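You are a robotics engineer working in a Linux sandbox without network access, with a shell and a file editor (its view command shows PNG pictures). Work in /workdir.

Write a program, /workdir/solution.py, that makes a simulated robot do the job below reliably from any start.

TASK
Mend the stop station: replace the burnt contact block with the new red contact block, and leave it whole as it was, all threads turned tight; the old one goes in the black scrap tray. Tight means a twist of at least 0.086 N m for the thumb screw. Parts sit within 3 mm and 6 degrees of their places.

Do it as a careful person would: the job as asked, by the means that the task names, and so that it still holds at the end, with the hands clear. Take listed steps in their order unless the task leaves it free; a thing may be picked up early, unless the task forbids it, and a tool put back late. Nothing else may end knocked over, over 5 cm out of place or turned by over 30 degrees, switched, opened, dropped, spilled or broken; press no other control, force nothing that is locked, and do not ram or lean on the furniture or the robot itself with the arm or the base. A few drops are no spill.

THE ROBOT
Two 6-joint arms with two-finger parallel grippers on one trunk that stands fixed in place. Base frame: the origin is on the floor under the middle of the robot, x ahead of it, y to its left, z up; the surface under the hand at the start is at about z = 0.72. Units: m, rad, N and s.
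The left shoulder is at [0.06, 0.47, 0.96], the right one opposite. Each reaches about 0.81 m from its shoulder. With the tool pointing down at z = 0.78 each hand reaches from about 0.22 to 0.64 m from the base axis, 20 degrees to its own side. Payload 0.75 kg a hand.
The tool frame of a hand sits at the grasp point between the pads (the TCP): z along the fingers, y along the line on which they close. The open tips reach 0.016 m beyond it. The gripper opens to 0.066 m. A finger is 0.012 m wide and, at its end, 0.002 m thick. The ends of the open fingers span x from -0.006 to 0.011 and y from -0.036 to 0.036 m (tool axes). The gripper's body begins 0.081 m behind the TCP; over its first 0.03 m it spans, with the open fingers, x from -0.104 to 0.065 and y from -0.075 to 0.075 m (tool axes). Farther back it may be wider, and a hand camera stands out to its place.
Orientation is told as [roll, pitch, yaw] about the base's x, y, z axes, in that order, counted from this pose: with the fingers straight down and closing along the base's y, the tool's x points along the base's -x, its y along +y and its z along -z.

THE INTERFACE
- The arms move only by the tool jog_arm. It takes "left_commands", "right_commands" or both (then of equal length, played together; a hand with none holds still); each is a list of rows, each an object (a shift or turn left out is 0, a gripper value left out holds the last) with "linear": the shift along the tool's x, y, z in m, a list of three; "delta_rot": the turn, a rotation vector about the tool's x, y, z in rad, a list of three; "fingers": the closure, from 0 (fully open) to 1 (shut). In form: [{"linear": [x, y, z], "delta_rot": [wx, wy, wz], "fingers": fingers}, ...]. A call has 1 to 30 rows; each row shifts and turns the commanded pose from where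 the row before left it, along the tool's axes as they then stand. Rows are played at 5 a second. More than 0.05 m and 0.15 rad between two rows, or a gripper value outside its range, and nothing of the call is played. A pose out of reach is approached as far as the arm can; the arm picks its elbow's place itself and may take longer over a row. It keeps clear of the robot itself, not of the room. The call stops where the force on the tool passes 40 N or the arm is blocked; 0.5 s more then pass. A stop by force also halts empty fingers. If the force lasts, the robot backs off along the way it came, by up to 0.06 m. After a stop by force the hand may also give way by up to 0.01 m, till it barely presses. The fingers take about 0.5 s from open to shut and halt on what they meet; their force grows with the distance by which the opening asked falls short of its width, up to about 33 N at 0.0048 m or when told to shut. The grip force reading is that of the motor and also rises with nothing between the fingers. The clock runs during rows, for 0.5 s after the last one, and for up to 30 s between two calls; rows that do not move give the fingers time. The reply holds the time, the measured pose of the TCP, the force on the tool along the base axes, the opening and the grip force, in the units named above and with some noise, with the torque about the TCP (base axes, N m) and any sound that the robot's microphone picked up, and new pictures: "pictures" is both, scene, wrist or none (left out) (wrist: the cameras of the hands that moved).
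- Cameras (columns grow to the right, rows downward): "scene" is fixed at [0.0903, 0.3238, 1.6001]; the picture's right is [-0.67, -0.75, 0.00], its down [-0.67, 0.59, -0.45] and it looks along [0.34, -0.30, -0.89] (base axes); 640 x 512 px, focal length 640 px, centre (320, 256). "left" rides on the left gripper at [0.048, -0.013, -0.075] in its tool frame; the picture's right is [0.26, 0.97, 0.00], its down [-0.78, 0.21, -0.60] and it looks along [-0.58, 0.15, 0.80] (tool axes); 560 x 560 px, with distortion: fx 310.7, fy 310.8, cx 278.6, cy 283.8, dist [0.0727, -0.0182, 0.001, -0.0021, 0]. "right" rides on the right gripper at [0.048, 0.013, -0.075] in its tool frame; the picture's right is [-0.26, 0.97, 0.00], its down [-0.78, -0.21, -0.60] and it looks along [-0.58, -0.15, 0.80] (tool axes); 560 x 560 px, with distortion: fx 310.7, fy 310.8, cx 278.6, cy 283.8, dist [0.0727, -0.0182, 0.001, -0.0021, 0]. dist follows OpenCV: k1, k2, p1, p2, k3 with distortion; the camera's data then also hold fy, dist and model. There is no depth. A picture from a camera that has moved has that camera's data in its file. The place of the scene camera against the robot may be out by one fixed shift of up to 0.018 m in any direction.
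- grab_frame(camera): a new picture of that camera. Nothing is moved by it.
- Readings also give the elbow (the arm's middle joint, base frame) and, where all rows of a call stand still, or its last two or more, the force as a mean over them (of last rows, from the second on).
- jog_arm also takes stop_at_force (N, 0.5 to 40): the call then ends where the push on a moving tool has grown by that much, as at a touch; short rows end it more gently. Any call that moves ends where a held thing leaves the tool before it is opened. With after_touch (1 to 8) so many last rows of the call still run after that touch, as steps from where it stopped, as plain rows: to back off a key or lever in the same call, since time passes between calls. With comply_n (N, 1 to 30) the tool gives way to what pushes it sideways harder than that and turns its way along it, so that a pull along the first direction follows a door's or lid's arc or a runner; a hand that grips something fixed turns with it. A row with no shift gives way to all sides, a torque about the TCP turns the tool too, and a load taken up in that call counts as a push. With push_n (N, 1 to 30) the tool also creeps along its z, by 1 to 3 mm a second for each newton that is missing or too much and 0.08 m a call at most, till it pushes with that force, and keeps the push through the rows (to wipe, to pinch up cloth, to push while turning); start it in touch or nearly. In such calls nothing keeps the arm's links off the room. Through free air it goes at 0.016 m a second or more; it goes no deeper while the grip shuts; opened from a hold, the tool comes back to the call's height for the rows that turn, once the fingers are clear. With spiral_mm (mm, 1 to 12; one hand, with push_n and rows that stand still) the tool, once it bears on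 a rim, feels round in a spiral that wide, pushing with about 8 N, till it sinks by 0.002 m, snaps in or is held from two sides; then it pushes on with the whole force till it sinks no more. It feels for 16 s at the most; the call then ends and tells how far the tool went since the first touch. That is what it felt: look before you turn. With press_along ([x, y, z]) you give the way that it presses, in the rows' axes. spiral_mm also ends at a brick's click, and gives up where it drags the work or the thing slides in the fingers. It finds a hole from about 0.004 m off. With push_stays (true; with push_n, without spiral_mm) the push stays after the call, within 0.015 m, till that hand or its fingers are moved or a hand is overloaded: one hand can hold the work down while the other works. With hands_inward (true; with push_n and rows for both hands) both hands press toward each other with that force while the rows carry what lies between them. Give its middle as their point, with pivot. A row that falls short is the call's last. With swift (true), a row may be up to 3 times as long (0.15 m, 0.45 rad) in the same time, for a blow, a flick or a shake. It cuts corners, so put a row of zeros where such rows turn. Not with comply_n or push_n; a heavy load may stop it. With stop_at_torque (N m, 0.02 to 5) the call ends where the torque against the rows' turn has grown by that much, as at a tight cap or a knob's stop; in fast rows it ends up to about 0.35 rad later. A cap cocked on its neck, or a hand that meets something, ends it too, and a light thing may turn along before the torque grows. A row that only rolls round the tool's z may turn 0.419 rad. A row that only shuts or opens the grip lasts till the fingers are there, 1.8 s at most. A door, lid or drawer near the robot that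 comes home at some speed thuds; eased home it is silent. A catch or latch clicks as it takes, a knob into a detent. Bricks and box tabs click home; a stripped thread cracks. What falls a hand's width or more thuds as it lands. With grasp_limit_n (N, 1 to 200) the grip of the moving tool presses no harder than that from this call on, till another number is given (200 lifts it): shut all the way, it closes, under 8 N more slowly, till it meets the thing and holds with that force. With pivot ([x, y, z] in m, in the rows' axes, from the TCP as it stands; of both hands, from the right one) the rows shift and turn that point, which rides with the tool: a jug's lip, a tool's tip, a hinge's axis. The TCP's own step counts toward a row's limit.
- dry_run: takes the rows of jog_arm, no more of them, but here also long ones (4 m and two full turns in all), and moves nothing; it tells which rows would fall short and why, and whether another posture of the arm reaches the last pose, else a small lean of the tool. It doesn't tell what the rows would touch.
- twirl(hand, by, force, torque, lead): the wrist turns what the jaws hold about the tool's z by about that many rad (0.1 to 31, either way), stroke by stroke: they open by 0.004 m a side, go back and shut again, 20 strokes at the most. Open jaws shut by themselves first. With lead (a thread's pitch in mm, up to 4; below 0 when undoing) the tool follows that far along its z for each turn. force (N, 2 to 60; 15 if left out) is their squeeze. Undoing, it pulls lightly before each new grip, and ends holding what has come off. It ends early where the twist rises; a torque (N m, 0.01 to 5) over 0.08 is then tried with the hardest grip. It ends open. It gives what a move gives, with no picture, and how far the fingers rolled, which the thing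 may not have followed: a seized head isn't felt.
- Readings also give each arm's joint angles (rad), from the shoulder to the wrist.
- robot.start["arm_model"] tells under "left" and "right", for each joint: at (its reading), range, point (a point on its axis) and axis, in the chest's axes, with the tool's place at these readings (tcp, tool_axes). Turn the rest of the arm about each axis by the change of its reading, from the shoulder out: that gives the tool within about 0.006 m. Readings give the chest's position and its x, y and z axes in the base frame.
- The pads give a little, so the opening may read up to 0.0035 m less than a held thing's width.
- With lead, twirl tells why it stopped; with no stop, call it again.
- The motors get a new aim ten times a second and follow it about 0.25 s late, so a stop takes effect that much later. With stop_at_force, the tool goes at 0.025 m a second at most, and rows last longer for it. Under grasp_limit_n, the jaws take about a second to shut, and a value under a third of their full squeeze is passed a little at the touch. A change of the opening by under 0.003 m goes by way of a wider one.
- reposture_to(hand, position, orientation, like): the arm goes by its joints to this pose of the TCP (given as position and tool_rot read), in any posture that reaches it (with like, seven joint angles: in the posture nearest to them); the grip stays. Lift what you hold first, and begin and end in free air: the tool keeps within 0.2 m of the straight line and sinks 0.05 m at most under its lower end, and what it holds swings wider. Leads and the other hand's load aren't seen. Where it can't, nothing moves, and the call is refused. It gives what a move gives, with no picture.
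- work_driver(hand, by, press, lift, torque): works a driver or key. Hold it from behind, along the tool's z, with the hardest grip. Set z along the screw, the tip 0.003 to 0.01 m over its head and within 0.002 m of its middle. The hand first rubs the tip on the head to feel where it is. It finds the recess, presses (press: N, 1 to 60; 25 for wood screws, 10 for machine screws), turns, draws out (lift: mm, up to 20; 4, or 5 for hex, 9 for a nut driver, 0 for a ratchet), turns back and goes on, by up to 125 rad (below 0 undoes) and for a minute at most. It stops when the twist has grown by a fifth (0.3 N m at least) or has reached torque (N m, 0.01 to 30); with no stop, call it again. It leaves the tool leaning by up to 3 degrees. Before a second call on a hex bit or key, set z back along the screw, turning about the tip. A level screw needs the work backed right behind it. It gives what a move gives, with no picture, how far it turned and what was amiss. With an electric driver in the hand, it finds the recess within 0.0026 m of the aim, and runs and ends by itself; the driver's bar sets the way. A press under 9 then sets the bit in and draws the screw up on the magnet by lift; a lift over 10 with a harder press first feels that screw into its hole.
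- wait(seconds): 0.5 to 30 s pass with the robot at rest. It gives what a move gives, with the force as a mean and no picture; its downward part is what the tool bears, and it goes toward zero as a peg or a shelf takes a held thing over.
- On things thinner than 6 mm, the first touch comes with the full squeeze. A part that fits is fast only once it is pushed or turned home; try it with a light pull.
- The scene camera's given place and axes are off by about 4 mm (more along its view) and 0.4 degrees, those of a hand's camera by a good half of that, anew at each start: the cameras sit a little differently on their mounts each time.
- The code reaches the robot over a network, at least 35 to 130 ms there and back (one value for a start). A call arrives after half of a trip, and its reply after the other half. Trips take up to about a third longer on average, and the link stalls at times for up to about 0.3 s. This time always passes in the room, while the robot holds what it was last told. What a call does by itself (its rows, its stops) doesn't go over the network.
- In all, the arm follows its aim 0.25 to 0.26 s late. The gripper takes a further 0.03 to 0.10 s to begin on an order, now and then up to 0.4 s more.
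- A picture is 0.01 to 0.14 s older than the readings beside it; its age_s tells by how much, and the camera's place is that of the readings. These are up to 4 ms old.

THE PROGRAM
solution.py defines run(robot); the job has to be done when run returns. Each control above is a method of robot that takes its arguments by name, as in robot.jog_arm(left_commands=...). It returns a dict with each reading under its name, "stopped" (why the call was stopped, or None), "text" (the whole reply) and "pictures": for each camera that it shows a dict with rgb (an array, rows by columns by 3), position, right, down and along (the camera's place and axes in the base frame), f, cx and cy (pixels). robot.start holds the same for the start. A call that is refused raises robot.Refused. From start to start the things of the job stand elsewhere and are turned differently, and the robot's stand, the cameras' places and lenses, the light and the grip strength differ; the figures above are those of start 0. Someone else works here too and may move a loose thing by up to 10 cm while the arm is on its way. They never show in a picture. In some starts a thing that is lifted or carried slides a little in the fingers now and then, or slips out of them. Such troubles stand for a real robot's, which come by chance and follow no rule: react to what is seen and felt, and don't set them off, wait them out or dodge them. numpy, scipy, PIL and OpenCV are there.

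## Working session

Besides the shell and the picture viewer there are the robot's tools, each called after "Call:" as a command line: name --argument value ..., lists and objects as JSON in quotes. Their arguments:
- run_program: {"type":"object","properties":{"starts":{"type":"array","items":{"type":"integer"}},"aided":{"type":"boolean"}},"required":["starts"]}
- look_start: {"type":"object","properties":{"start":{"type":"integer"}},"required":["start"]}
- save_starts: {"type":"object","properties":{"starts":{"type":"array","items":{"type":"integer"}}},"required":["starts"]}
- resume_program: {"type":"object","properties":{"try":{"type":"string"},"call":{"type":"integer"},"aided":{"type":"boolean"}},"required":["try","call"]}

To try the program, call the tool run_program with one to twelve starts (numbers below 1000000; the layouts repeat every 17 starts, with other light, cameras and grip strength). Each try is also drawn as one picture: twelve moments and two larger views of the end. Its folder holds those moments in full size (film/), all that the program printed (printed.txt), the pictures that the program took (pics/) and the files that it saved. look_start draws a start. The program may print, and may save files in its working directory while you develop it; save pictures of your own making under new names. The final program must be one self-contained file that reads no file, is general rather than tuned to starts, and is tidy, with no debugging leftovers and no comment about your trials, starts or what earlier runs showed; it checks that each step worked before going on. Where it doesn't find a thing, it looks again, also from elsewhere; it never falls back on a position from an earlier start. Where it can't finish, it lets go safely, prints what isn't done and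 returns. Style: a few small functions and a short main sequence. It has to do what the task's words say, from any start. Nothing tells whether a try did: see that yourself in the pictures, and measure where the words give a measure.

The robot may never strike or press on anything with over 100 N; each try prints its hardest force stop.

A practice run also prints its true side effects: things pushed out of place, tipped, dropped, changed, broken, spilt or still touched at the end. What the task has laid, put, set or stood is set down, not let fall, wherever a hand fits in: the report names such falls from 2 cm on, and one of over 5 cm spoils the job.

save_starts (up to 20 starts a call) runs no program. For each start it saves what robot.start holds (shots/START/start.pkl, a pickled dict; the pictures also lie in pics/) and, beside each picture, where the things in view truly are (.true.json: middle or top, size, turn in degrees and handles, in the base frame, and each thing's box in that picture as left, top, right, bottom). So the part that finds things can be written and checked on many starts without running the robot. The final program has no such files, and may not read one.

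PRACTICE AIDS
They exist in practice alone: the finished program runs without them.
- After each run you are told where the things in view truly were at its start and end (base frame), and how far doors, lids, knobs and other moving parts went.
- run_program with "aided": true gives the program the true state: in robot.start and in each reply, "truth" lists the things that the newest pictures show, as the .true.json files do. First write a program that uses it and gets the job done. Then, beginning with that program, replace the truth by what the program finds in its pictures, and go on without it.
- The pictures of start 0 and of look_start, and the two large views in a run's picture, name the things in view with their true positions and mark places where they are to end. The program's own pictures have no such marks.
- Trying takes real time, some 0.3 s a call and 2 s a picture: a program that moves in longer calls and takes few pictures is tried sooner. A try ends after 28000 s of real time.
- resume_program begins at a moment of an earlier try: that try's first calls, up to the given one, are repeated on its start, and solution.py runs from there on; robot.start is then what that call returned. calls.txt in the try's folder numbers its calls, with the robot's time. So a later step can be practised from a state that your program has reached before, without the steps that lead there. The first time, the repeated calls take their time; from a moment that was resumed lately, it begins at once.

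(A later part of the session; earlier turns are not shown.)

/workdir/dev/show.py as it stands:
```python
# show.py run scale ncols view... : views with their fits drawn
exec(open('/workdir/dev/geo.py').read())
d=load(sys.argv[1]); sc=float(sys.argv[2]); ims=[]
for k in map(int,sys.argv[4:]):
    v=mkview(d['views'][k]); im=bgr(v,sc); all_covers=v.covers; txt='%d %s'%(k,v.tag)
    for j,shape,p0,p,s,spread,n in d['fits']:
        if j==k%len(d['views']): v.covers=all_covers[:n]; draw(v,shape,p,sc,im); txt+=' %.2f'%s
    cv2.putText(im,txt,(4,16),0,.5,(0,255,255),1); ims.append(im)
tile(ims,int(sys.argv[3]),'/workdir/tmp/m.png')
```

Call:
run_program --starts '[0,3,9,11]' --aided true

```text
start 0: the program ran to its end; ended at 1434 s after 765 calls; force stops 0; side effects: none; picture: runs/026_start0/film.png
truly, at the start (base frame, m): stop station base middle [0.372, 0.187, 0.741], turned -113.0 degrees; stop station lid middle [0.368, 0.179, 0.764], turned -113.0 degrees; red contact block middle [0.361, -0.006, 0.735], turned -170.0 degrees; red button head middle [0.387, 0.225, 0.789], turned -113.0 degrees; green button head middle [0.368, 0.179, 0.784], turned -113.0 degrees; blue button head middle [0.349, 0.133, 0.784], turned -113.0 degrees; thumb screw middle [0.381, 0.277, 0.762], turned -113.0 degrees; thumb screw middle [0.429, 0.257, 0.762], turned -113.0 degrees; thumb screw middle [0.308, 0.101, 0.762], turned -113.0 degrees; thumb screw middle [0.356, 0.081, 0.762], turned -113.0 degrees; black scrap tray top [0.459, -0.04, 0.724], turned -104.0 degrees; screw stand middle [0.42, 0.345, 0.744], turned -90.0 degrees; circuit board middle [0.58, 0.28, 0.729], turned -86.0 degrees; small white cup middle [0.58, 0.5, 0.759], turned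 -90.0 degrees; battery pack middle [0.62, 0.4, 0.731], turned -80.0 degrees; hex key middle [0.655, 0.24, 0.722], turned -85.0 degrees
truly, at the end (base frame, m): stop station base middle [0.357, 0.188, 0.741], turned -114.0 degrees; stop station lid middle [0.353, 0.18, 0.764], turned -114.0 degrees; red button head middle [0.374, 0.225, 0.789], turned -114.0 degrees; green button head middle [0.353, 0.18, 0.784], turned -114.0 degrees; blue button head middle [0.333, 0.134, 0.784], turned -114.0 degrees; thumb screw middle [0.367, 0.277, 0.762], turned -156.0 degrees; thumb screw middle [0.415, 0.256, 0.762], turned -155.0 degrees; thumb screw middle [0.291, 0.103, 0.762], turned -148.0 degrees; thumb screw middle [0.338, 0.082, 0.762], turned -141.0 degrees; burnt contact block middle [0.46, -0.039, 0.739], turned -142.0 degrees; black scrap tray top [0.461, -0.043, 0.724], turned -104.0 degrees; screw stand middle [0.42, 0.345, 0.744], turned -90.0 degrees; small white cup middle [0.58, 0.5, 0.759], turned -90.0 degrees; battery pack middle [0.62, 0.4, 0.731], turned -80.0 degrees; circuit board middle [0.58, 0.28, 0.729], turned -86.0 degrees
truly, parts that move: flash button slides from 0 (shut) to 4 (open) mm: -0 at the start, -0 to -0 on the way, -0 at the end; test button slides from 0 (shut) to 4 (open) mm: -0 at the start, -0 to -0 on the way, -0 at the end; tester lid clamp turns from 0 (shut) to 90 (open) degrees: 90 at the start, 90 to 90 on the way, 90 at the end
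Done.

start 3: the program ran to its end; ended at 1602 s after 968 calls; force stops 0; side effects: none; picture: runs/026_start3/film.png
truly, at the start (base frame, m): stop station base middle [0.457, 0.13, 0.741], turned -63.0 degrees; stop station lid middle [0.461, 0.122, 0.764], turned -63.0 degrees; red contact block middle [0.332, 0.207, 0.735], turned -136.0 degrees; red button head middle [0.439, 0.167, 0.789], turned -63.0 degrees; green button head middle [0.461, 0.122, 0.784], turned -63.0 degrees; blue button head middle [0.484, 0.078, 0.784], turned -63.0 degrees; thumb screw middle [0.395, 0.195, 0.762], turned -63.0 degrees; thumb screw middle [0.442, 0.219, 0.762], turned -63.0 degrees; thumb screw middle [0.481, 0.026, 0.762], turned -63.0 degrees; thumb screw middle [0.527, 0.049, 0.762], turned -63.0 degrees; black scrap tray top [0.498, -0.066, 0.724], turned -101.0 degrees; screw stand middle [0.47, 0.295, 0.744], turned -90.0 degrees; black scrap tray middle [0.498, -0.066, 0.732], turned -101.0 degrees; flash button middle [0.642, 0.01, 0.772], slid to -0.0 (shut 0.0, open 0.004); circuit board middle [0.63, 0.23, 0.729], turned -86.0 degrees; test button middle [0.642, 0.06, 0.772], slid to -0.0 (shut 0.0, open 0.004)
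truly, at the end (base frame, m): stop station base middle [0.458, 0.128, 0.741], turned -63.0 degrees; stop station lid middle [0.462, 0.12, 0.764], turned -63.0 degrees; red button head middle [0.44, 0.165, 0.789], turned -63.0 degrees; green button head middle [0.462, 0.12, 0.784], turned -63.0 degrees; blue button head middle [0.485, 0.075, 0.784], turned -63.0 degrees; thumb screw middle [0.396, 0.193, 0.762], turned -89.0 degrees; thumb screw middle [0.443, 0.216, 0.762], turned -89.0 degrees; thumb screw middle [0.482, 0.023, 0.762], turned -95.0 degrees; thumb screw middle [0.528, 0.047, 0.762], turned -99.0 degrees; burnt contact block middle [0.5, -0.069, 0.739], turned -142.0 degrees; black scrap tray top [0.498, -0.067, 0.724], turned -101.0 degrees; screw stand middle [0.47, 0.295, 0.744], turned -90.0 degrees; small white cup middle [0.63, 0.45, 0.759], turned -90.0 degrees
truly, parts that move: flash button slides from 0 (shut) to 4 (open) mm: -0 at the start, -0 to -0 on the way, -0 at the end; test button slides from 0 (shut) to 4 (open) mm: -0 at the start, -0 to -0 on the way, -0 at the end; tester lid clamp turns from 0 (shut) to 90 (open) degrees: 90 at the start, 90 to 90 on the way, 90 at the end
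Trouble: there is no free place for the station
Trouble: there is no free place for the station
Done.

start 9: the program ran to its end; ended at 1064 s after 590 calls; force stops 0; side effects: station shield is still touched; picture: runs/026_start9/film.png
truly, at the start (base frame, m): stop station base middle [0.336, 0.003, 0.741], turned -93.0 degrees; stop station lid middle [0.335, -0.006, 0.764], turned -93.0 degrees; red contact block middle [0.417, -0.086, 0.735], turned -169.0 degrees; red button head middle [0.338, 0.044, 0.789], turned -93.0 degrees; green button head middle [0.335, -0.006, 0.784], turned -93.0 degrees; blue button head middle [0.333, -0.056, 0.784], turned -93.0 degrees; thumb screw middle [0.314, 0.09, 0.762], turned -93.0 degrees; thumb screw middle [0.366, 0.088, 0.762], turned -93.0 degrees; thumb screw middle [0.304, -0.099, 0.762], turned -93.0 degrees; thumb screw middle [0.356, -0.102, 0.762], turned -93.0 degrees; black scrap tray top [0.428, -0.186, 0.724], turned -88.0 degrees; tester lid clamp middle [0.621, -0.218, 0.817], turned to 90.0 degrees (shut 0.0, open 90.0); black scrap tray middle [0.428, -0.186, 0.732], turned -88.0 degrees; screw stand middle [0.37, 0.195, 0.744], turned -90.0 degrees; flash button middle [0.542, -0.09, 0.772], slid to -0.0 (shut 0.0, open 0.004); test button middle [0.542, -0.04, 0.772], slid to -0.0 (shut 0.0, open 0.004)
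truly, at the end (base frame, m): stop station base middle [0.33, 0.006, 0.741], turned -92.0 degrees; white shield plate middle [0.329, 0.47, 1.025], turned -90.0 degrees; stop station lid middle [0.356, 0.34, 0.742], turned -139.0 degrees; red contact block middle [0.332, 0.064, 0.739], turned 88.0 degrees; red contact block middle [0.331, 0.03, 0.739], turned -92.0 degrees; green contact block middle [0.33, -0.005, 0.739], turned -92.0 degrees; blue contact block middle [0.328, -0.052, 0.739], turned -92.0 degrees; green button head middle [0.356, 0.34, 0.762], turned -139.0 degrees; blue button head middle [0.318, 0.307, 0.762], turned -139.0 degrees; thumb screw middle [0.267, 0.297, 0.75], turned -142.0 degrees; thumb screw middle [0.302, 0.258, 0.75], turned -138.0 degrees; burnt contact block middle [0.429, -0.186, 0.739], turned 128.0 degrees; black scrap tray top [0.428, -0.186, 0.724], turned -88.0 degrees; small white cup middle [0.53, 0.35, 0.759], turned -90.0 degrees; screw stand middle [0.37, 0.195, 0.744], turned -90.0 degrees; black scrap tray middle [0.428, -0.186, 0.732], turned -88.0 degrees
truly, parts that move: tester lid clamp turns from 0 (shut) to 90 (open) degrees: 90 at the start, 90 to 90 on the way, 90 at the end; flash button slides from 0 (shut) to 4 (open) mm: -0 at the start, -0 to -0 on the way, -0 at the end; test button slides from 0 (shut) to 4 (open) mm: -0 at the start, -0 to -0 on the way, -0 at the end; tester lid turns from 0 (shut) to 100 (open) degrees: -0 at the start, -0 to -0 on the way, -0 at the end
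Trouble: the base is not where it was
Trouble: the base is not where it was
Trouble: the base is not where it was
Trouble: the base is not where it was
Trouble: the base is not where it was
Not done: put the plate back; put the lid back; tighten a screw; tighten a screw; tighten a screw; tighten a screw; slide the station back

start 11: the program ran to its end; ended at 1635 s after 982 calls; force stops 2, the hardest at 40 N; side effects: none; picture: runs/026_start11/film.png
truly, at the start (base frame, m): stop station base middle [0.411, 0.077, 0.741], turned -101.0 degrees; stop station lid middle [0.41, 0.068, 0.764], turned -101.0 degrees; red contact block middle [0.387, -0.097, 0.735], turned -68.0 degrees; red button head middle [0.419, 0.117, 0.789], turned -101.0 degrees; green button head middle [0.41, 0.068, 0.784], turned -101.0 degrees; blue button head middle [0.4, 0.019, 0.784], turned -101.0 degrees; thumb screw middle [0.402, 0.166, 0.762], turned -101.0 degrees; thumb screw middle [0.453, 0.156, 0.762], turned -101.0 degrees; thumb screw middle [0.366, -0.02, 0.762], turned -101.0 degrees; thumb screw middle [0.417, -0.03, 0.762], turned -101.0 degrees; black scrap tray top [0.48, -0.125, 0.724], turned 79.0 degrees; screw stand middle [0.47, 0.245, 0.744], turned -90.0 degrees; black scrap tray middle [0.48, -0.125, 0.732], turned 79.0 degrees; circuit board middle [0.63, 0.18, 0.729], turned -86.0 degrees; flash button middle [0.642, -0.04, 0.772], slid to -0.0 (shut 0.0, open 0.004); test button middle [0.642, 0.01, 0.772], slid to -0.0 (shut 0.0, open 0.004)
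truly, at the end (base frame, m): stop station base middle [0.412, 0.075, 0.741], turned -101.0 degrees; stop station lid middle [0.411, 0.067, 0.764], turned -101.0 degrees; red button head middle [0.42, 0.116, 0.789], turned -101.0 degrees; green button head middle [0.411, 0.067, 0.784], turned -101.0 degrees; blue button head middle [0.401, 0.017, 0.784], turned -101.0 degrees; thumb screw middle [0.403, 0.165, 0.762], turned -131.0 degrees; thumb screw middle [0.454, 0.155, 0.762], turned -128.0 degrees; thumb screw middle [0.367, -0.022, 0.762], turned -165.0 degrees; thumb screw middle [0.418, -0.032, 0.762], turned -129.0 degrees; burnt contact block middle [0.48, -0.124, 0.739], turned 130.0 degrees; black scrap tray top [0.48, -0.125, 0.724], turned 79.0 degrees; screw stand middle [0.47, 0.245, 0.744], turned -90.0 degrees
truly, parts that move: flash button slides from 0 (shut) to 4 (open) mm: -0 at the start, -0 to -0 on the way, -0 at the end; test button slides from 0 (shut) to 4 (open) mm: -0 at the start, -0 to -0 on the way, -0 at the end; tester lid clamp turns from 0 (shut) to 90 (open) degrees: 90 at the start, 90 to 90 on the way, 90 at the end; tester lid turns from 0 (shut) to 100 (open) degrees: -0 at the start, -0 to -0 on the way, -0 at the end
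Trouble: the left hand was stopped in row 3 (left hand): the force on the tool passed its limit at 40 N (the readings are from after the stop); the commanded pose is now the measured one
Trouble: the left hand was stopped in row 3 (left hand): the force on the tool passed its limit at 40 N (the readings are from after the stop); the commanded pose is now the measured one
Done.
```

View /workdir/runs/026_start0/film.png

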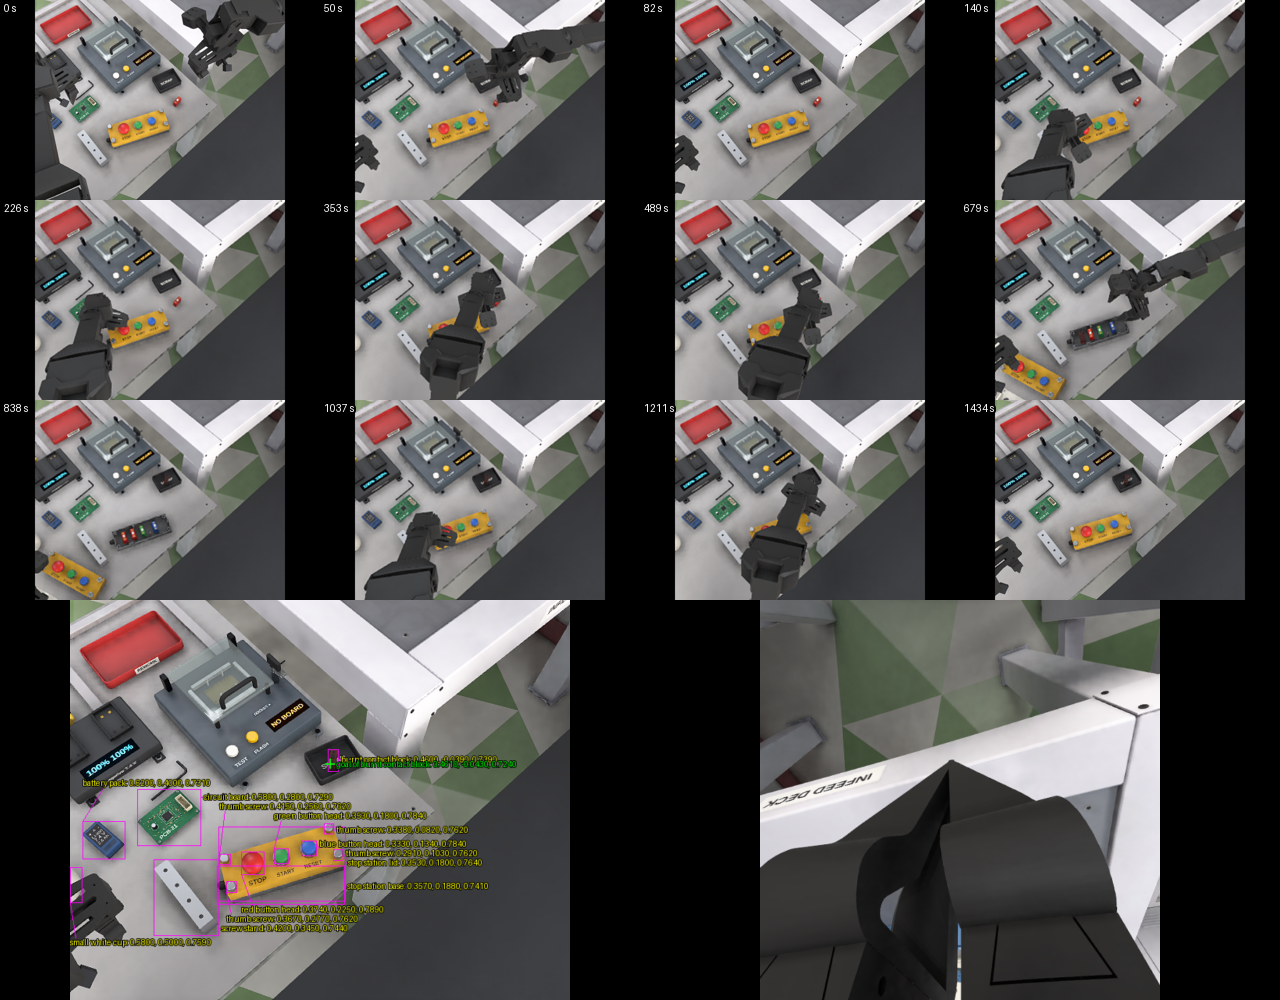

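```bash
cd /workdir; for s in 0 3 9 11; do echo == $s; grep -E "STEP|TROUBLE|END" runs/026_start$s/log.txt | awk '{printf "%s | ", substr($0,1,60)} END{print ""}' | sed 's/real [0-9]* cpu [0-9]*//g; s/STEP //g; s/  */ /g'; done; awk '/STEP 13/,/STEP 17/' runs/026_start0/log.txt | cut -c1-170
```

```text
== 0
 0.0 0 calibrate [] | 63.4 1 find_things [] | 87.5 2 draw_station_near [] | 87.5 3 undo [(-95, -26)] | 200.6 4 undo [(-95, 26)] | 303.2 5 undo [(95, 26)] | 432.0 6 undo [(95, -26)] | 554.2 7 survey [] | 576.6 8 lay_aside ['lid'] | 619.4 9 lay_aside ['plate'] | 659.1 10 find_burnt_seat [] | 669.4 11 pull_burnt [] | 720.7 12 scrap_burnt [] | 744.8 13 fit_new [] | 813.7 14 fit_plate [] | 875.2 15 fit_lid [] | 935.7 16 tighten [(-95, -26)] | 1061.0 17 tighten [(-95, 26)] | 1185.0 18 tighten [(95, 26)] | 1302.6 19 tighten [(95, -26)] | 1424.2 20 slide_station_back [] | 1424.2 21 leave [] | 1433.5 END | 
== 3
 0.0 0 calibrate [] | 64.1 1 find_things [] | 86.3 2 draw_station_near [] | 108.8 TROUBLE there is no free place for the station | 135.7 TROUBLE there is no free place for the station | 199.6 3 undo [(-95, -26)] | 309.7 4 undo [(-95, 26)] | 417.8 5 undo [(95, 26)] | 544.6 6 undo [(95, -26)] | 684.6 7 survey [] | 707.6 8 lay_aside ['lid'] | 746.8 9 lay_aside ['plate'] | 787.7 10 find_burnt_seat [] | 795.4 11 pull_burnt [] | 854.5 12 scrap_burnt [] | 876.3 13 fit_new [] | 932.5 14 fit_plate [] | 994.9 15 fit_lid [] | 1056.1 16 tighten [(-95, -26)] | 1161.5 17 tighten [(-95, 26)] | 1291.1 18 tighten [(95, 26)] | 1421.6 19 tighten [(95, -26)] | 1557.2 20 slide_station_back [] | 1592.7 21 leave [] | 1601.7 END | 
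== 9
 0.0 0 calibrate [] | 70.9 1 find_things [] | 94.1 2 draw_station_near [] | 94.1 3 undo [(-95, -26)] | 209.2 4 undo [(-95, 26)] | 313.1 5 undo [(95, 26)] | 441.8 6 undo [(95, -26)] | 557.5 7 survey [] | 583.2 8 lay_aside ['lid'] | 626.8 9 lay_aside ['plate'] | 665.1 10 find_burnt_seat [] | 676.8 11 pull_burnt [] | 736.6 12 scrap_burnt [] | 806.0 13 fit_new [] | 880.3 14 fit_plate [] | 916.0 TROUBLE the base is not where it was | 948.2 TROUBLE the base is not where it was | 984.5 TROUBLE the base is not where it was | 1020.6 TROUBLE the base is not where it was | 1052.5 TROUBLE the base is not where it was | 1052.5 15 leave [] | 1064.2 END | 
== 11
 0.0 0 calibrate [] | 70.8 1 find_things [] | 91.8 2 draw_station_near [] | 91.8 3 undo [(-95, -26)] | 207.5 4 undo [(-95, 26)] | 319.6 5 undo [(95, 26)] | 464.5 6 undo [(95, -26)] | 587.7 7 survey [] | 613.2 8 lay_aside ['lid'] | 657.4 9 lay_aside ['plate'] | 696.8 10 find_burnt_seat [] | 706.1 11 pull_burnt [] | 765.7 12 scrap_burnt [] | 830.0 13 fit_new [] | 926.4 14 fit_plate [] | 994.2 15 fit_lid [] | 1026.0 TROUBLE the left hand was stopped in row 3 (left hand | 1037.1 TROUBLE the left hand was stopped in row 3 (left hand | 1075.5 16 tighten [(-95, -26)] | 1198.3 17 tighten [(-95, 26)] | 1315.2 18 tighten [(95, 26)] | 1449.4 19 tighten [(95, -26)] | 1593.4 20 slide_station_back [] | 1625.8 21 leave [] | 1635.4 END | 
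 744.8 STEP 13 fit_new [] real 1070 cpu 46
 756.2   look 77 l new block 0.84 [-0.9  2.5  0.1 -0.   0.  -0.5] at [ 0.365 -0.002  0.72 ] 11 true [0.361, -0.006, 0.735] -170.0 tilt 0
 762.7   look 78 l new block 0.95 [ 0.   0.1  0.2 -0.   0.   0. ] at [ 0.365 -0.002  0.72 ] 11 true [0.361, -0.006, 0.735] -170.0 tilt 0
 770.6   look 79 l new block 0.86 [ 0.1  0.   0.4 -0.  -0.  -0.6] at [ 0.365 -0.002  0.721] 10 true [0.361, -0.006, 0.735] -170.0 tilt 0
 771.7   grasp left new block gap 12.7 off [-0.9  0.2 -2.5 -0.2  0.1  0.6] lean 0
 776.8   held 80 l new block 0.94 [ 0.5  1.5 -0.9 -1.  -0.7 -0.3] gap 12.7 true [0.358, -0.004, 0.813] -170.0 tilt 2
 784.0   held 81 l new block 0.96 kept gap 12.6 true [0.387, 0.243, 0.784] 67.0 tilt 1
 784.0   look 81 l base 0.97 [-5.6 -7.2  0.2 -0.  -0.1  1.5] at [0.361 0.178 0.721] -110 true [0.36, 0.183, 0.741] -111.0 tilt 0
 788.7   held 82 l new block 0.99 kept gap 12.6 true [0.381, 0.237, 0.759] 69.0 tilt 1
 788.7   look 82 l base 0.96 [-0.2  0.2 -0.4  0.   0.1 -0.1] at [0.361 0.178 0.72 ] -110 true [0.36, 0.183, 0.741] -111.0 tilt 0
 791.2   held 83 l new block 0.94 kept gap 12.6 true [0.381, 0.237, 0.749] 69.0 tilt 1
 791.2   look 83 l base 0.97 [-0.2 -0.1  0.3 -0.   0.2  0. ] at [0.36  0.178 0.72 ] -110 true [0.36, 0.183, 0.741] -111.0 tilt 0
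 798.4     move [-1.   0.4 -1.1  0.1  0.2  0. ] [-7.7, 5.0, 3.2]
 799.4     move [ 0.1 -0.5 -0.4 -0.1  0.1  0. ] [-9.0, 4.9, 3.2]
 801.2     move [ 1.3 -0.9  0.3 -0.2 -0.3 -0.1] [2.4, -1.6, 3.1]
 802.4     move [-0.  -0.  -0.  -0.1 -0.   0.2] [1.8, -1.5, 3.9]
 804.2     move [-0.1  0.8 -0.9  0.2 -0.  -0.3] [-7.9, 4.6, 2.5]
 805.4     move [ 0.3  0.   0.4  0.  -0.1 -0.1] [-1.6, 1.2, 5.0]
 806.6     move [ 0.7 -0.1  0.6 -0.  -0.2  0. ] [1.0, 0.3, 4.7]
 809.2     ! left snap 
 809.2   press left 10 [ 0.2  0.2 -1.2  0.  -0.1 -0. ] [-3.7, 3.1, 18.8] z 3.8
 813.7 STEP 14 fit_plate [] real 1152 cpu 51
 822.0   look 84 l plate 1.00 [ 0.2  0.2  0.2  0.  -0.1 -0.1] at [0.384 0.568 0.685] -157 true [0.385, 0.562, 0.727] -158.0 tilt 0
 827.5   look 85 l plate 1.00 [-0.1  0.  -0.1  0.   0.   0.1] at [0.384 0.568 0.685] -157 true [0.385, 0.562, 0.727] -158.0 tilt 0
 832.9   look 86 l plate 1.00 [ 0.1 -0.2 -0.2 -0.1 -0.1 -0. ] at [0.384 0.568 0.684] -157 true [0.385, 0.562, 0.727] -158.0 tilt 0
 834.4   grasp left plate gap 55.3 off [ 0.3  0.   0.1  0.  -0.1 -0.3] lean 0
 839.0   held 87 l plate 1.00 [ 0.5 -0.4 -0.4  0.2  0.  -0. ] gap 55.3 true [0.38, 0.561, 0.803] -158.0 tilt 1
 844.9   held 88 l plate 0.96 kept gap 55.3 true [0.357, 0.174, 0.807] -111.0 tilt 0
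 844.9   look 88 l base 1.00 [-0.1 -0.5  0.2  0.2 -0.5  0.2] at [0.36  0.178 0.721] -110 true [0.36, 0.183, 0.741] -111.0 tilt 0
 848.6   held 89 l plate 1.00 kept gap 55.3 true [0.356, 0.174, 0.789] -111.0 tilt 1
 848.6   look 89 l base 1.00 [ 0.2  0.2 -0.3  0.1  0.3 -0. ] at [0.36  0.178 0.72 ] -110 true [0.36, 0.183, 0.741] -111.0 tilt 0
 851.9   held 90 l plate 1.00 kept gap 55.3 true [0.357, 0.174, 0.774] -111.0 tilt 1
 851.9   look 90 l base 1.00 [-0.4 -0.3 -0.1  0.1 -0.1 -0.1] at [0.36  0.177 0.72 ] -110 true [0.36, 0.183, 0.741] -111.0 tilt 0
 860.5     move [ 0.9 -1.2  0.9 -0.3 -0.3  0. ] [-1.9, 2.0, 2.8]
 861.7     move [ 0.1 -0.3 -0.4  0.   0.1  0.1] [-3.7, 3.1, 1.5]
 862.8     move [ 0.3 -0.1  0.  -0.   0.  -0.2] [0.6, 0.0, 3.9]
 863.9     move [ 0.2  0.3 -0.4  0.1  0.   0.1] [-2.1, 2.8, 3.0]
 864.9     move [-0.   0.5 -0.8  0.1  0.2  0.1] [-5.6, 5.0, 3.0]
 865.6     move [ 0.2  0.2  0.4  0.   0.1 -0.2] [-2.3, 3.5, 3.6]
 866.8     move [ 0.6  0.1 -0.2 -0.1 -0.1 -0. ] [1.6, -0.2, 3.4]
 868.0     move [ 0.7  0.   0.9 -0.1 -0.2 -0. ] [-2.8, 3.3, 6.3]
 870.6   press left 4 [ 0.1 -0.1 -0.1  0.  -0.   0. ] [-3.3, 4.6, 9.2] z 0.6
 875.2   look 91 l plate 1.00 [-0.6 -0.  -0.1 -0.1  0.5  0.2] at [0.36  0.177 0.721] -110 true [0.357, 0.174, 0.761] -111.0 tilt 0
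 875.2 STEP 15 fit_lid [] real 1229 cpu 54
 884.4   look 92 l lid 0.91 [ 0.3  0.   0.1 -0.  -0.  -0. ] at [0.389 0.452 0.697] -157 true [0.388, 0.447, 0.742] -158.0 tilt 0
 886.9   look 93 l lid 0.90 [-0.1  0.1 -0.  -0.   0.1 -0. ] at [0.389 0.452 0.697] -157 true [0.388, 0.447, 0.742] -158.0 tilt 0
 892.7   look 94 l lid 0.87 [-0.3 -0.1 -0.2 -0.   0.1 -0. ] at [0.388 0.452 0.697] -157 true [0.388, 0.447, 0.742] -158.0 tilt 0
 893.9   grasp left lid gap 29.4 off [ 0.1  0.1  0.2  0.2 -0.1  0.2] lean 0
 898.7   held 95 l lid 0.85 [ 0.6  0.4 -0.1 -0.1  0.5  0. ] gap 29.4 true [0.383, 0.449, 0.816] -157.0 tilt 1
 903.6   held 96 l lid 0.83 kept gap 29.4 true [0.442, 0.142, 0.816] -111.0 tilt 0
 903.6   look 96 l base 1.00 [-1.5 -0.5 -1.7  0.  -0.3  0. ] at [0.359 0.177 0.719] -110 true [0.36, 0.183, 0.741] -111.0 tilt 0
 914.8     move [ 0.6  0.4  0.  -0.1 -0.1  0.1] [-1.6, 0.6, -1.2]
 916.2     move [ 0.6  0.4  1.1 -0.1 -0.1  0.1] [-2.2, 2.9, -0.2]
 917.6     move [ 0.7 -1.5  0.4 -0.3 -0.4  0.1] [-2.9, 1.8, 0.6]
 919.2     move [-0.1 -0.4  0.1  0.  -0.1  0.1] [0.2, -1.7, 0.3]
 920.4     move [ 0.3 -0.4 -0.4 -0.1 -0.1  0.1] [0.5, -1.2, 0.7]
 921.4     move [ 0.1  0.1  0.4  0.  -0.1 -0.2] [-1.7, 2.8, 0.2]
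 922.5     move [ 0.2 -0.1 -0.3  0.  -0.1 -0.2] [-0.9, 2.1, 1.4]
 923.7     move [-0.2  0.5 -1.7  0.1  0.1  0.1] [-4.7, 4.4, 1.3]
 925.7     move [-0.  -0.3 -0.3  0.1 -0.1 -0.1] [1.6, -0.3, -4.7]
 928.3     move [ 0.3 -0.5  0.7 -0.4 -0.  -0.1] [-3.1, 2.3, 7.1]
 930.9   press left 5 [ 0.  -0.   0.   0.1 -0.   0. ] [-3.3, 2.5, 4.6] z -0.1
 935.7   look 97 l lid 0.93 [-0.2  0.8  0.3  0.4 -0.2  0.1] at [0.359 0.177 0.72 ] -110 true [0.356, 0.173, 0.764] -111.0 tilt 0
 935.7 STEP 16 tighten [(-95, -26)] real 1341 cpu 56
 942.5   look 98 l lid 0.99 [ 1.1  0.5 -0.6 -0.   0.1 -0. ] at [0.36  0.177 0.72 ] -110 true [0.356, 0.173, 0.764] -111.0 tilt 0
 942.5   screw_rise 4.0 view 98
 953.4   look 99 l lid 0.98 [-0.6 -0.3  1.1 -0.4  0.3  0. ] at [0.36  0.177 0.721] -110 true [0.356, 0.173, 0.764] -111.0 tilt 0
 967.3   stroke 5.50 Tz 0.0
 968.3   look 100 l lid 0.99 [ 0.1  0.3  0.1 -0.1 -0.1  0.1] at [0.36  0.177 0.721] -110 true [0.356, 0.174, 0.764] -111.0 tilt 0
 978.0   stroke 5.49 Tz 0.04
 979.0   look 101 l lid 0.98 [-0.2  0.5 -0.  -0.1  0.   0. ] at [0.359 0.178 0.721] -110 true [0.356, 0.174, 0.764] -111.0 tilt 0
 988.2   stroke 5.49 Tz -0.03
 989.2   look 102 l lid 0.98 [-0.3  0.2 -0.2  0.1  0.   0.2] at [0.359 0.178 0.721] -110 true [0.356, 0.174, 0.764] -111.0 tilt 0
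1003.0   stroke 5.49 Tz -0.06
1004.0   look 103 l lid 0.99 [-0.3  0.5  0.3 -0.   0.   0.2] at [0.359 0.178 0.721] -110 true [0.355, 0.175, 0.764] -111.0 tilt 0
1015.2   stroke 5.48 Tz -0.06
1016.2   look 104 l lid 0.99 [-0.4  0.1 -0.  -0.  -0.1  0.2] at [0.358 0.178 0.721] -109 true [0.355, 0.175, 0.764] -110.0 tilt 0
1025.7   stroke 5.49 Tz -0.03
1026.7   look 105 l lid 0.98 [ 0.2  0.5  0.   0.   0.1 -0.1] at [0.359 0.179 0.721] -110 true [0.355, 0.176, 0.764] -110.0 tilt 0
1033.4     ! left  stopped in row 16 (left hand): the torque grew by the amount asked; the commanded pose is now the measured one
1037.0   stroke 5.46 Tz 0.02
1038.0   look 106 l lid 0.98 [ 0.6 -0.1 -0.1  0.  -0.1 -0.4] at [0.359 0.179 0.721] -110 true [0.356, 0.176, 0.764] -111.0 tilt 0
1043.3     ! left  stopped in row 4 (left hand): the torque grew by the amount asked; the commanded pose is now the measured one
1045.0   stroke 0.85 Tz 0.08
1045.9   look 107 l lid 0.98 [ 0.2  0.2  0.3 -0.  -0.  -0. ] at [0.359 0.179 0.721] -110 true [0.356, 0.176, 0.764] -111.0 tilt 0
1048.5     ! left  stopped in row 5 (left hand): the torque grew by the amount asked; the commanded pose is now the measured one
1050.5   stroke 1.22 Tz -0.04
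1061.0   look 108 l lid 0.99 [ 0.5  0.1 -1.5  0.5 -0.1  0. ] at [0.36  0.179 0.719] -110 true [0.356, 0.176, 0.764] -111.0 tilt 0
1061.0   screw_rise -0.25 view 108
1061.0 STEP 17 tighten [(-95, 26)] real 1530 cpu 58
```

```bash
cd /workdir && awk '/STEP 14/,/END/' runs/026_start9/log.txt | cut -c1-170 | head -30; echo; awk '/STEP 15/,/STEP 16/' runs/026_start11/log.txt | cut -c1-170; echo;  awk '/STEP 2 /,/STEP 3 /' runs/026_start3/log.txt | cut -c1-170; awk '/STEP 20 /,/END/' runs/026_start11/log.txt | cut -c1-170
```

```text
 880.3 STEP 14 fit_plate [] real 1223 cpu 50
 889.5   look 89 l plate 1.00 [-0.2 -0.   0.1 -0.   0.1  0.1] at [0.316 0.451 0.686] -138 true [0.318, 0.448, 0.727] -139.0 tilt 0
 891.6   look 90 l plate 1.00 [ 0.3 -0.1 -0.2  0.1  0.1  0. ] at [0.316 0.451 0.686] -138 true [0.318, 0.448, 0.727] -139.0 tilt 0
 896.5   look 91 l plate 1.00 [-0.   0.4  0.1  0.  -0.  -0.1] at [0.316 0.452 0.686] -139 true [0.318, 0.448, 0.727] -139.0 tilt 0
 897.9   grasp left plate gap 55.2 off [ 1.4  0.8  0.1  0.1 -0.4  0.2] lean 0
 902.5   held 92 l plate 1.00 [-0.4 -1.3 -0.4  0.1 -0.4 -0.1] gap 55.2 true [0.318, 0.447, 0.804] -138.0 tilt 0
 909.7   held 93 l plate 0.99 kept gap 55.2 true [0.329, -0.003, 0.808] -92.0 tilt 1
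 909.7   look 93 l base 1.00 [ 1.   0.6 -0.6  0.4  0.   0.1] at [0.332 0.002 0.721] -92 true [0.33, 0.006, 0.741] -92.0 tilt 0
 913.3   held 94 l plate 1.00 kept gap 55.2 true [0.33, -0.004, 0.789] -92.0 tilt 0
 913.3   look 94 l base 1.00 [-0.2  0.2  0.3  0.1  0.  -0. ] at [0.332 0.002 0.721] -92 true [0.33, 0.006, 0.741] -92.0 tilt 0
 916.0   held 95 l plate 1.00 kept gap 55.2 true [0.331, -0.002, 0.774] -92.0 tilt 0
 916.0 TROUBLE the base is not where it was
 916.0   look 95 l base 0.00 [0. 0. 0. 0. 0. 0.] at [0.332 0.002 0.721] -92 true [0.33, 0.006, 0.741] -92.0 tilt 0
 932.5   spot 96 base True (array([0.332, 0.002, 0.72 ]), -93) true [0.33, 0.006, 0.741] -92.0 tilt 0
 942.7   held 97 l plate 1.00 kept gap 55.2 true [0.33, -0.005, 0.806] -92.0 tilt 0
 942.7   look 97 l base 1.00 [ 0.2  0.1  0.9  0.1 -0.1  0.3] at [0.332 0.002 0.721] -92 true [0.33, 0.006, 0.741] -92.0 tilt 0
 945.4   held 98 l plate 1.00 kept gap 55.2 true [0.33, -0.003, 0.79] -92.0 tilt 0
 945.4   look 98 l base 1.00 [ 0.2  0.2 -0.   0.  -0.   0.1] at [0.333 0.002 0.721] -92 true [0.33, 0.006, 0.741] -92.0 tilt 0
 948.2   held 99 l plate 1.00 kept gap 55.2 true [0.33, -0.003, 0.774] -92.0 tilt 0
 948.2 TROUBLE the base is not where it was
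 948.2   look 99 l base 0.00 [0. 0. 0. 0. 0. 0.] at [0.333 0.002 0.721] -92 true [0.33, 0.006, 0.741] -92.0 tilt 0
 964.0   spot 100 base True (array([0.333, 0.002, 0.72 ]), -93) true [0.33, 0.006, 0.741] -92.0 tilt 0
 975.0   held 101 l plate 1.00 kept gap 55.2 true [0.331, -0.004, 0.806] -92.0 tilt 0
 975.0   look 101 l base 1.00 [-0.1  0.1  0.8  0.  -0.5  0.4] at [0.332 0.002 0.721] -92 true [0.33, 0.006, 0.741] -92.0 tilt 0
 980.9   held 102 l plate 1.00 kept gap 55.2 true [0.33, -0.002, 0.789] -92.0 tilt 0
 980.9   look 102 l base 1.00 [-0.3  0.4  0.1  0.1  0.5 -0.1] at [0.332 0.002 0.721] -92 true [0.33, 0.006, 0.741] -92.0 tilt 0
 984.5   held 103 l plate 1.00 kept gap 55.2 true [0.331, -0.003, 0.774] -92.0 tilt 0
 984.5 TROUBLE the base is not where it was
 984.5   look 103 l base 0.00 [0. 0. 0. 0. 0. 0.] at [0.332 0.002 0.721] -92 true [0.33, 0.006, 0.741] -92.0 tilt 0
1000.5   spot 104 base True (array([0.333, 0.002, 0.72 ]), -93) true [0.33, 0.006, 0.741] -92.0 tilt 0

 994.2 STEP 15 fit_lid [] real 1354 cpu 58
1003.5   look 102 l lid 0.88 [-0.3  0.  -0.2  0.  -0.  -0. ] at [0.431 0.4   0.697] -149 true [0.434, 0.399, 0.742] -149.0 tilt 0
1005.8   look 103 l lid 0.88 [ 0.2  0.   0.  -0.   0.2 -0. ] at [0.431 0.4   0.697] -149 true [0.434, 0.399, 0.742] -149.0 tilt 0
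1013.2   look 104 l lid 0.85 [-0.2  0.   0.1  0.   0.   0. ] at [0.431 0.4   0.697] -149 true [0.434, 0.399, 0.742] -149.0 tilt 0
1014.9   grasp left lid gap 29.9 off [ 0.9 -0.5 -0.4 -0.1 -0.3 -0.1] lean 0
1019.6   held 105 l lid 0.82 [ 0.3 -0.8 -0.1  0.2  0.3  0. ] gap 29.9 true [0.43, 0.401, 0.819] -148.0 tilt 1
1024.6   held 106 l lid 0.81 kept gap 29.9 true [0.48, 0.049, 0.817] -103.0 tilt 1
1024.6   look 106 l base 0.99 [-1.4 -1.8 -1.5 -0.1  0.1 -0.2] at [0.389 0.069 0.719] -103 true [0.395, 0.078, 0.741] -103.0 tilt 0
1026.0     ! left  stopped in row 3 (left hand): the force on the tool passed its limit at 40 N (the readings are from after the 
1026.0 TROUBLE the left hand was stopped in row 3 (left hand): the force on the tool passed its limit at 40 N (the readings are from after the stop); the commanded pose i
1034.3   held 107 l lid 0.80 [-2.3 -3.2  1.2  2.8 -2.4 -0.3] gap 29.5 true [0.477, 0.047, 0.814] -103.0 tilt 4
1034.3   look 107 l base 0.92 [-9.3  3.4  0.1  0.  -0.3  1.7] at [0.38  0.072 0.719] -102 true [0.385, 0.081, 0.741] -102.0 tilt 0
1037.1     ! left  stopped in row 3 (left hand): the force on the tool passed its limit at 40 N (the readings are from after the 
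1037.1 TROUBLE the left hand was stopped in row 3 (left hand): the force on the tool passed its limit at 40 N (the readings are from after the stop); the commanded pose i
1043.2   held 108 l lid 0.81 [-0.6 -1.7  1.5  1.5 -0.2 -0.7] gap 29.6 true [0.465, 0.053, 0.811] -101.0 tilt 2
1043.2   look 108 l base 1.00 [-8.4  3.8 -0.7  0.2  0.2 -0.7] at [0.372 0.076 0.718] -102 true [0.378, 0.084, 0.741] -102.0 tilt 0
1057.3     move [-0.3  0.8 -0.4  0.2 -0.1 -0.2] [0.9, -0.8, -1.1]
1058.7     move [-0.3  0.5  0.9  0.  -0.1  0.3] [-8.3, 11.1, -2.5]
1059.8     move [-0.9  0.7  0.2  0.   0.2  0. ] [-8.0, 9.8, -0.6]
1060.8     move [ 0.8 -0.7  0.4 -0.1 -0.1 -0. ] [-6.5, 7.9, 0.0]
1062.8     move [ 0.8 -0.2 -0.9 -0.2  0.  -0. ] [3.4, -3.6, 0.0]
1063.8     move [ 0.5  0.   0.2 -0.1  0.  -0. ] [-0.1, 1.2, -1.9]
1065.4     move [ 0.9 -0.1  1.  -0.2  0.  -0. ] [-0.9, 2.4, 2.0]
1066.6     move [ 0.7 -0.2  0.6  0.  -0.4  0.1] [0.0, 0.1, 1.5]
1067.5     move [ 0.4 -0.   1.   0.2 -0.3 -0. ] [-3.3, 4.2, 3.1]
1068.9     move [ 0.6 -0.1  1.6 -0.2  0.1 -0.1] [-5.9, 7.2, 6.3]
1071.5   press left 5 [ 0.1 -0.1 -0.   0.   0.1  0. ] [-2.6, 6.4, 4.1] z 0.0
1075.5   look 109 l lid 0.88 [ 1.1 -0.2 -0.4 -0.  -0.4 -0. ] at [0.373 0.076 0.72 ] -102 true [0.375, 0.074, 0.764] -102.0 tilt 0
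1075.5 STEP 16 tighten [(-95, -26)] real 1500 cpu 62

  86.3 STEP 2 draw_station_near [] real 139 cpu 31
 108.8 TROUBLE there is no free place for the station
 135.7 TROUBLE there is no free place for the station
 162.7   cheapest station [0.424 0.152] -71 cost 0.059 of 1
 172.8   look 27 l lid 0.88 [ 0.4  0.1  0.   0.  -0.2  0.1] at [0.457 0.124 0.72 ] -63 true [0.461, 0.122, 0.764] -63.0 tilt 0
 178.5   look 28 l lid 0.87 [ 0.  -0.2  0.2 -0.   0.  -0. ] at [0.457 0.123 0.72 ] -63 true [0.461, 0.122, 0.764] -63.0 tilt 0
 185.4   look 29 l lid 0.84 [-0.   0.1 -0.5  0.  -0.1  0.1] at [0.457 0.123 0.72 ] -63 true [0.461, 0.122, 0.764] -63.0 tilt 0
 187.0   grasp left lid gap 29.5 off [ 0.6 -0.2 -0.2 -0.  -0.1 -0.3] lean 0
 188.8     move [-1.3  0.8 -2.7  0.4  0.4 -0. ] [-7.4, 6.2, -7.5]
 195.7     move [ 0.9 -1.4  2.2 -0.4 -0.4 -0.4] [-8.7, 8.4, -6.1]
 199.6   look 30 l lid 0.90 [ 0.8 -0.2 -2.   0.6  0.2  0.3] at [0.426 0.15  0.72 ] -71 true [0.431, 0.149, 0.764] -71.0 tilt 0
 199.6 STEP 3 undo [(-95, -26)] real 290 cpu 35
1593.4 STEP 20 slide_station_back [] real 2114 cpu 71
1602.6   look 154 l lid 0.90 [-0.5 -0.9  0.3 -0.3  0.3 -0. ] at [0.362 0.079 0.72 ] -107 true [0.364, 0.078, 0.764] -107.0 tilt 0
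1604.9   look 155 l lid 0.90 [-0.4 -0.1 -0.4  0.   0.1 -0.1] at [0.361 0.079 0.719] -107 true [0.364, 0.078, 0.764] -107.0 tilt 0
1612.4   look 156 l lid 0.89 [-0.1  0.3  0.3 -0.   0.   0.1] at [0.361 0.08  0.72 ] -107 true [0.364, 0.078, 0.764] -107.0 tilt 0
1613.6   grasp left lid gap 29.6 off [-1.3 -0.4 -1.  -0.1 -0.3  0.2] lean 0
1615.2     move [-1.4  1.8 -3.   0.6  0.3 -0.2] [-1.5, 2.2, -4.4]
1621.9     move [ 0.3 -1.2 -0.4 -0.2  0.   0.1] [-4.8, 6.2, -0.4]
1625.8   look 157 l lid 0.88 [ 0.2 -0.   0.2 -0.1 -0.4  0. ] at [0.408 0.068 0.72 ] -101 true [0.411, 0.067, 0.764] -101.0 tilt 0
1625.8 STEP 21 leave [] real 2171 cpu 72
1635.4 END real 2176 cpu 72
```

```bash
cd /workdir && export OMP_NUM_THREADS=1 && python3 dev/show.py 026_start11 0.8 3 105 106 107 108 109 && cp tmp/m.png tmp/m1.png && python3 dev/show.py 026_start9 0.8 3 93 94 95 && cp tmp/m.png tmp/m2.png; ls runs/026_start11/ runs/026_start11/film; awk '$0 ~ /10[12][0-9]\./' runs/026_start11/calls.txt | cut -c1-200 | head -30
```

```text
runs/026_start11/:
calls.txt
film
film.png
log.pkl
log.txt
pics
printed.txt
solution.py

runs/026_start11/film:
00_0s.png
01_60s.png
02_107s.png
03_151s.png
04_249s.png
05_390s.png
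06_601s.png
07_781s.png
08_963s.png
09_1128s.png
10_1388s.png
11_1635s.png
605 1010.7 s jog_arm
606 1011.4 s jog_arm
607 1012.2 s jog_arm
608 1013.2 s jog_arm
609 1014.9 s jog_arm
610 1016.9 s jog_arm
611 1018.6 s jog_arm
612 1019.6 s jog_arm
613 1022.8 s jog_arm
614 1023.6 s jog_arm
615 1024.6 s jog_arm
616 1026.0 s jog_arm
617 1027.6 s jog_arm
618 1029.4 s jog_arm
```

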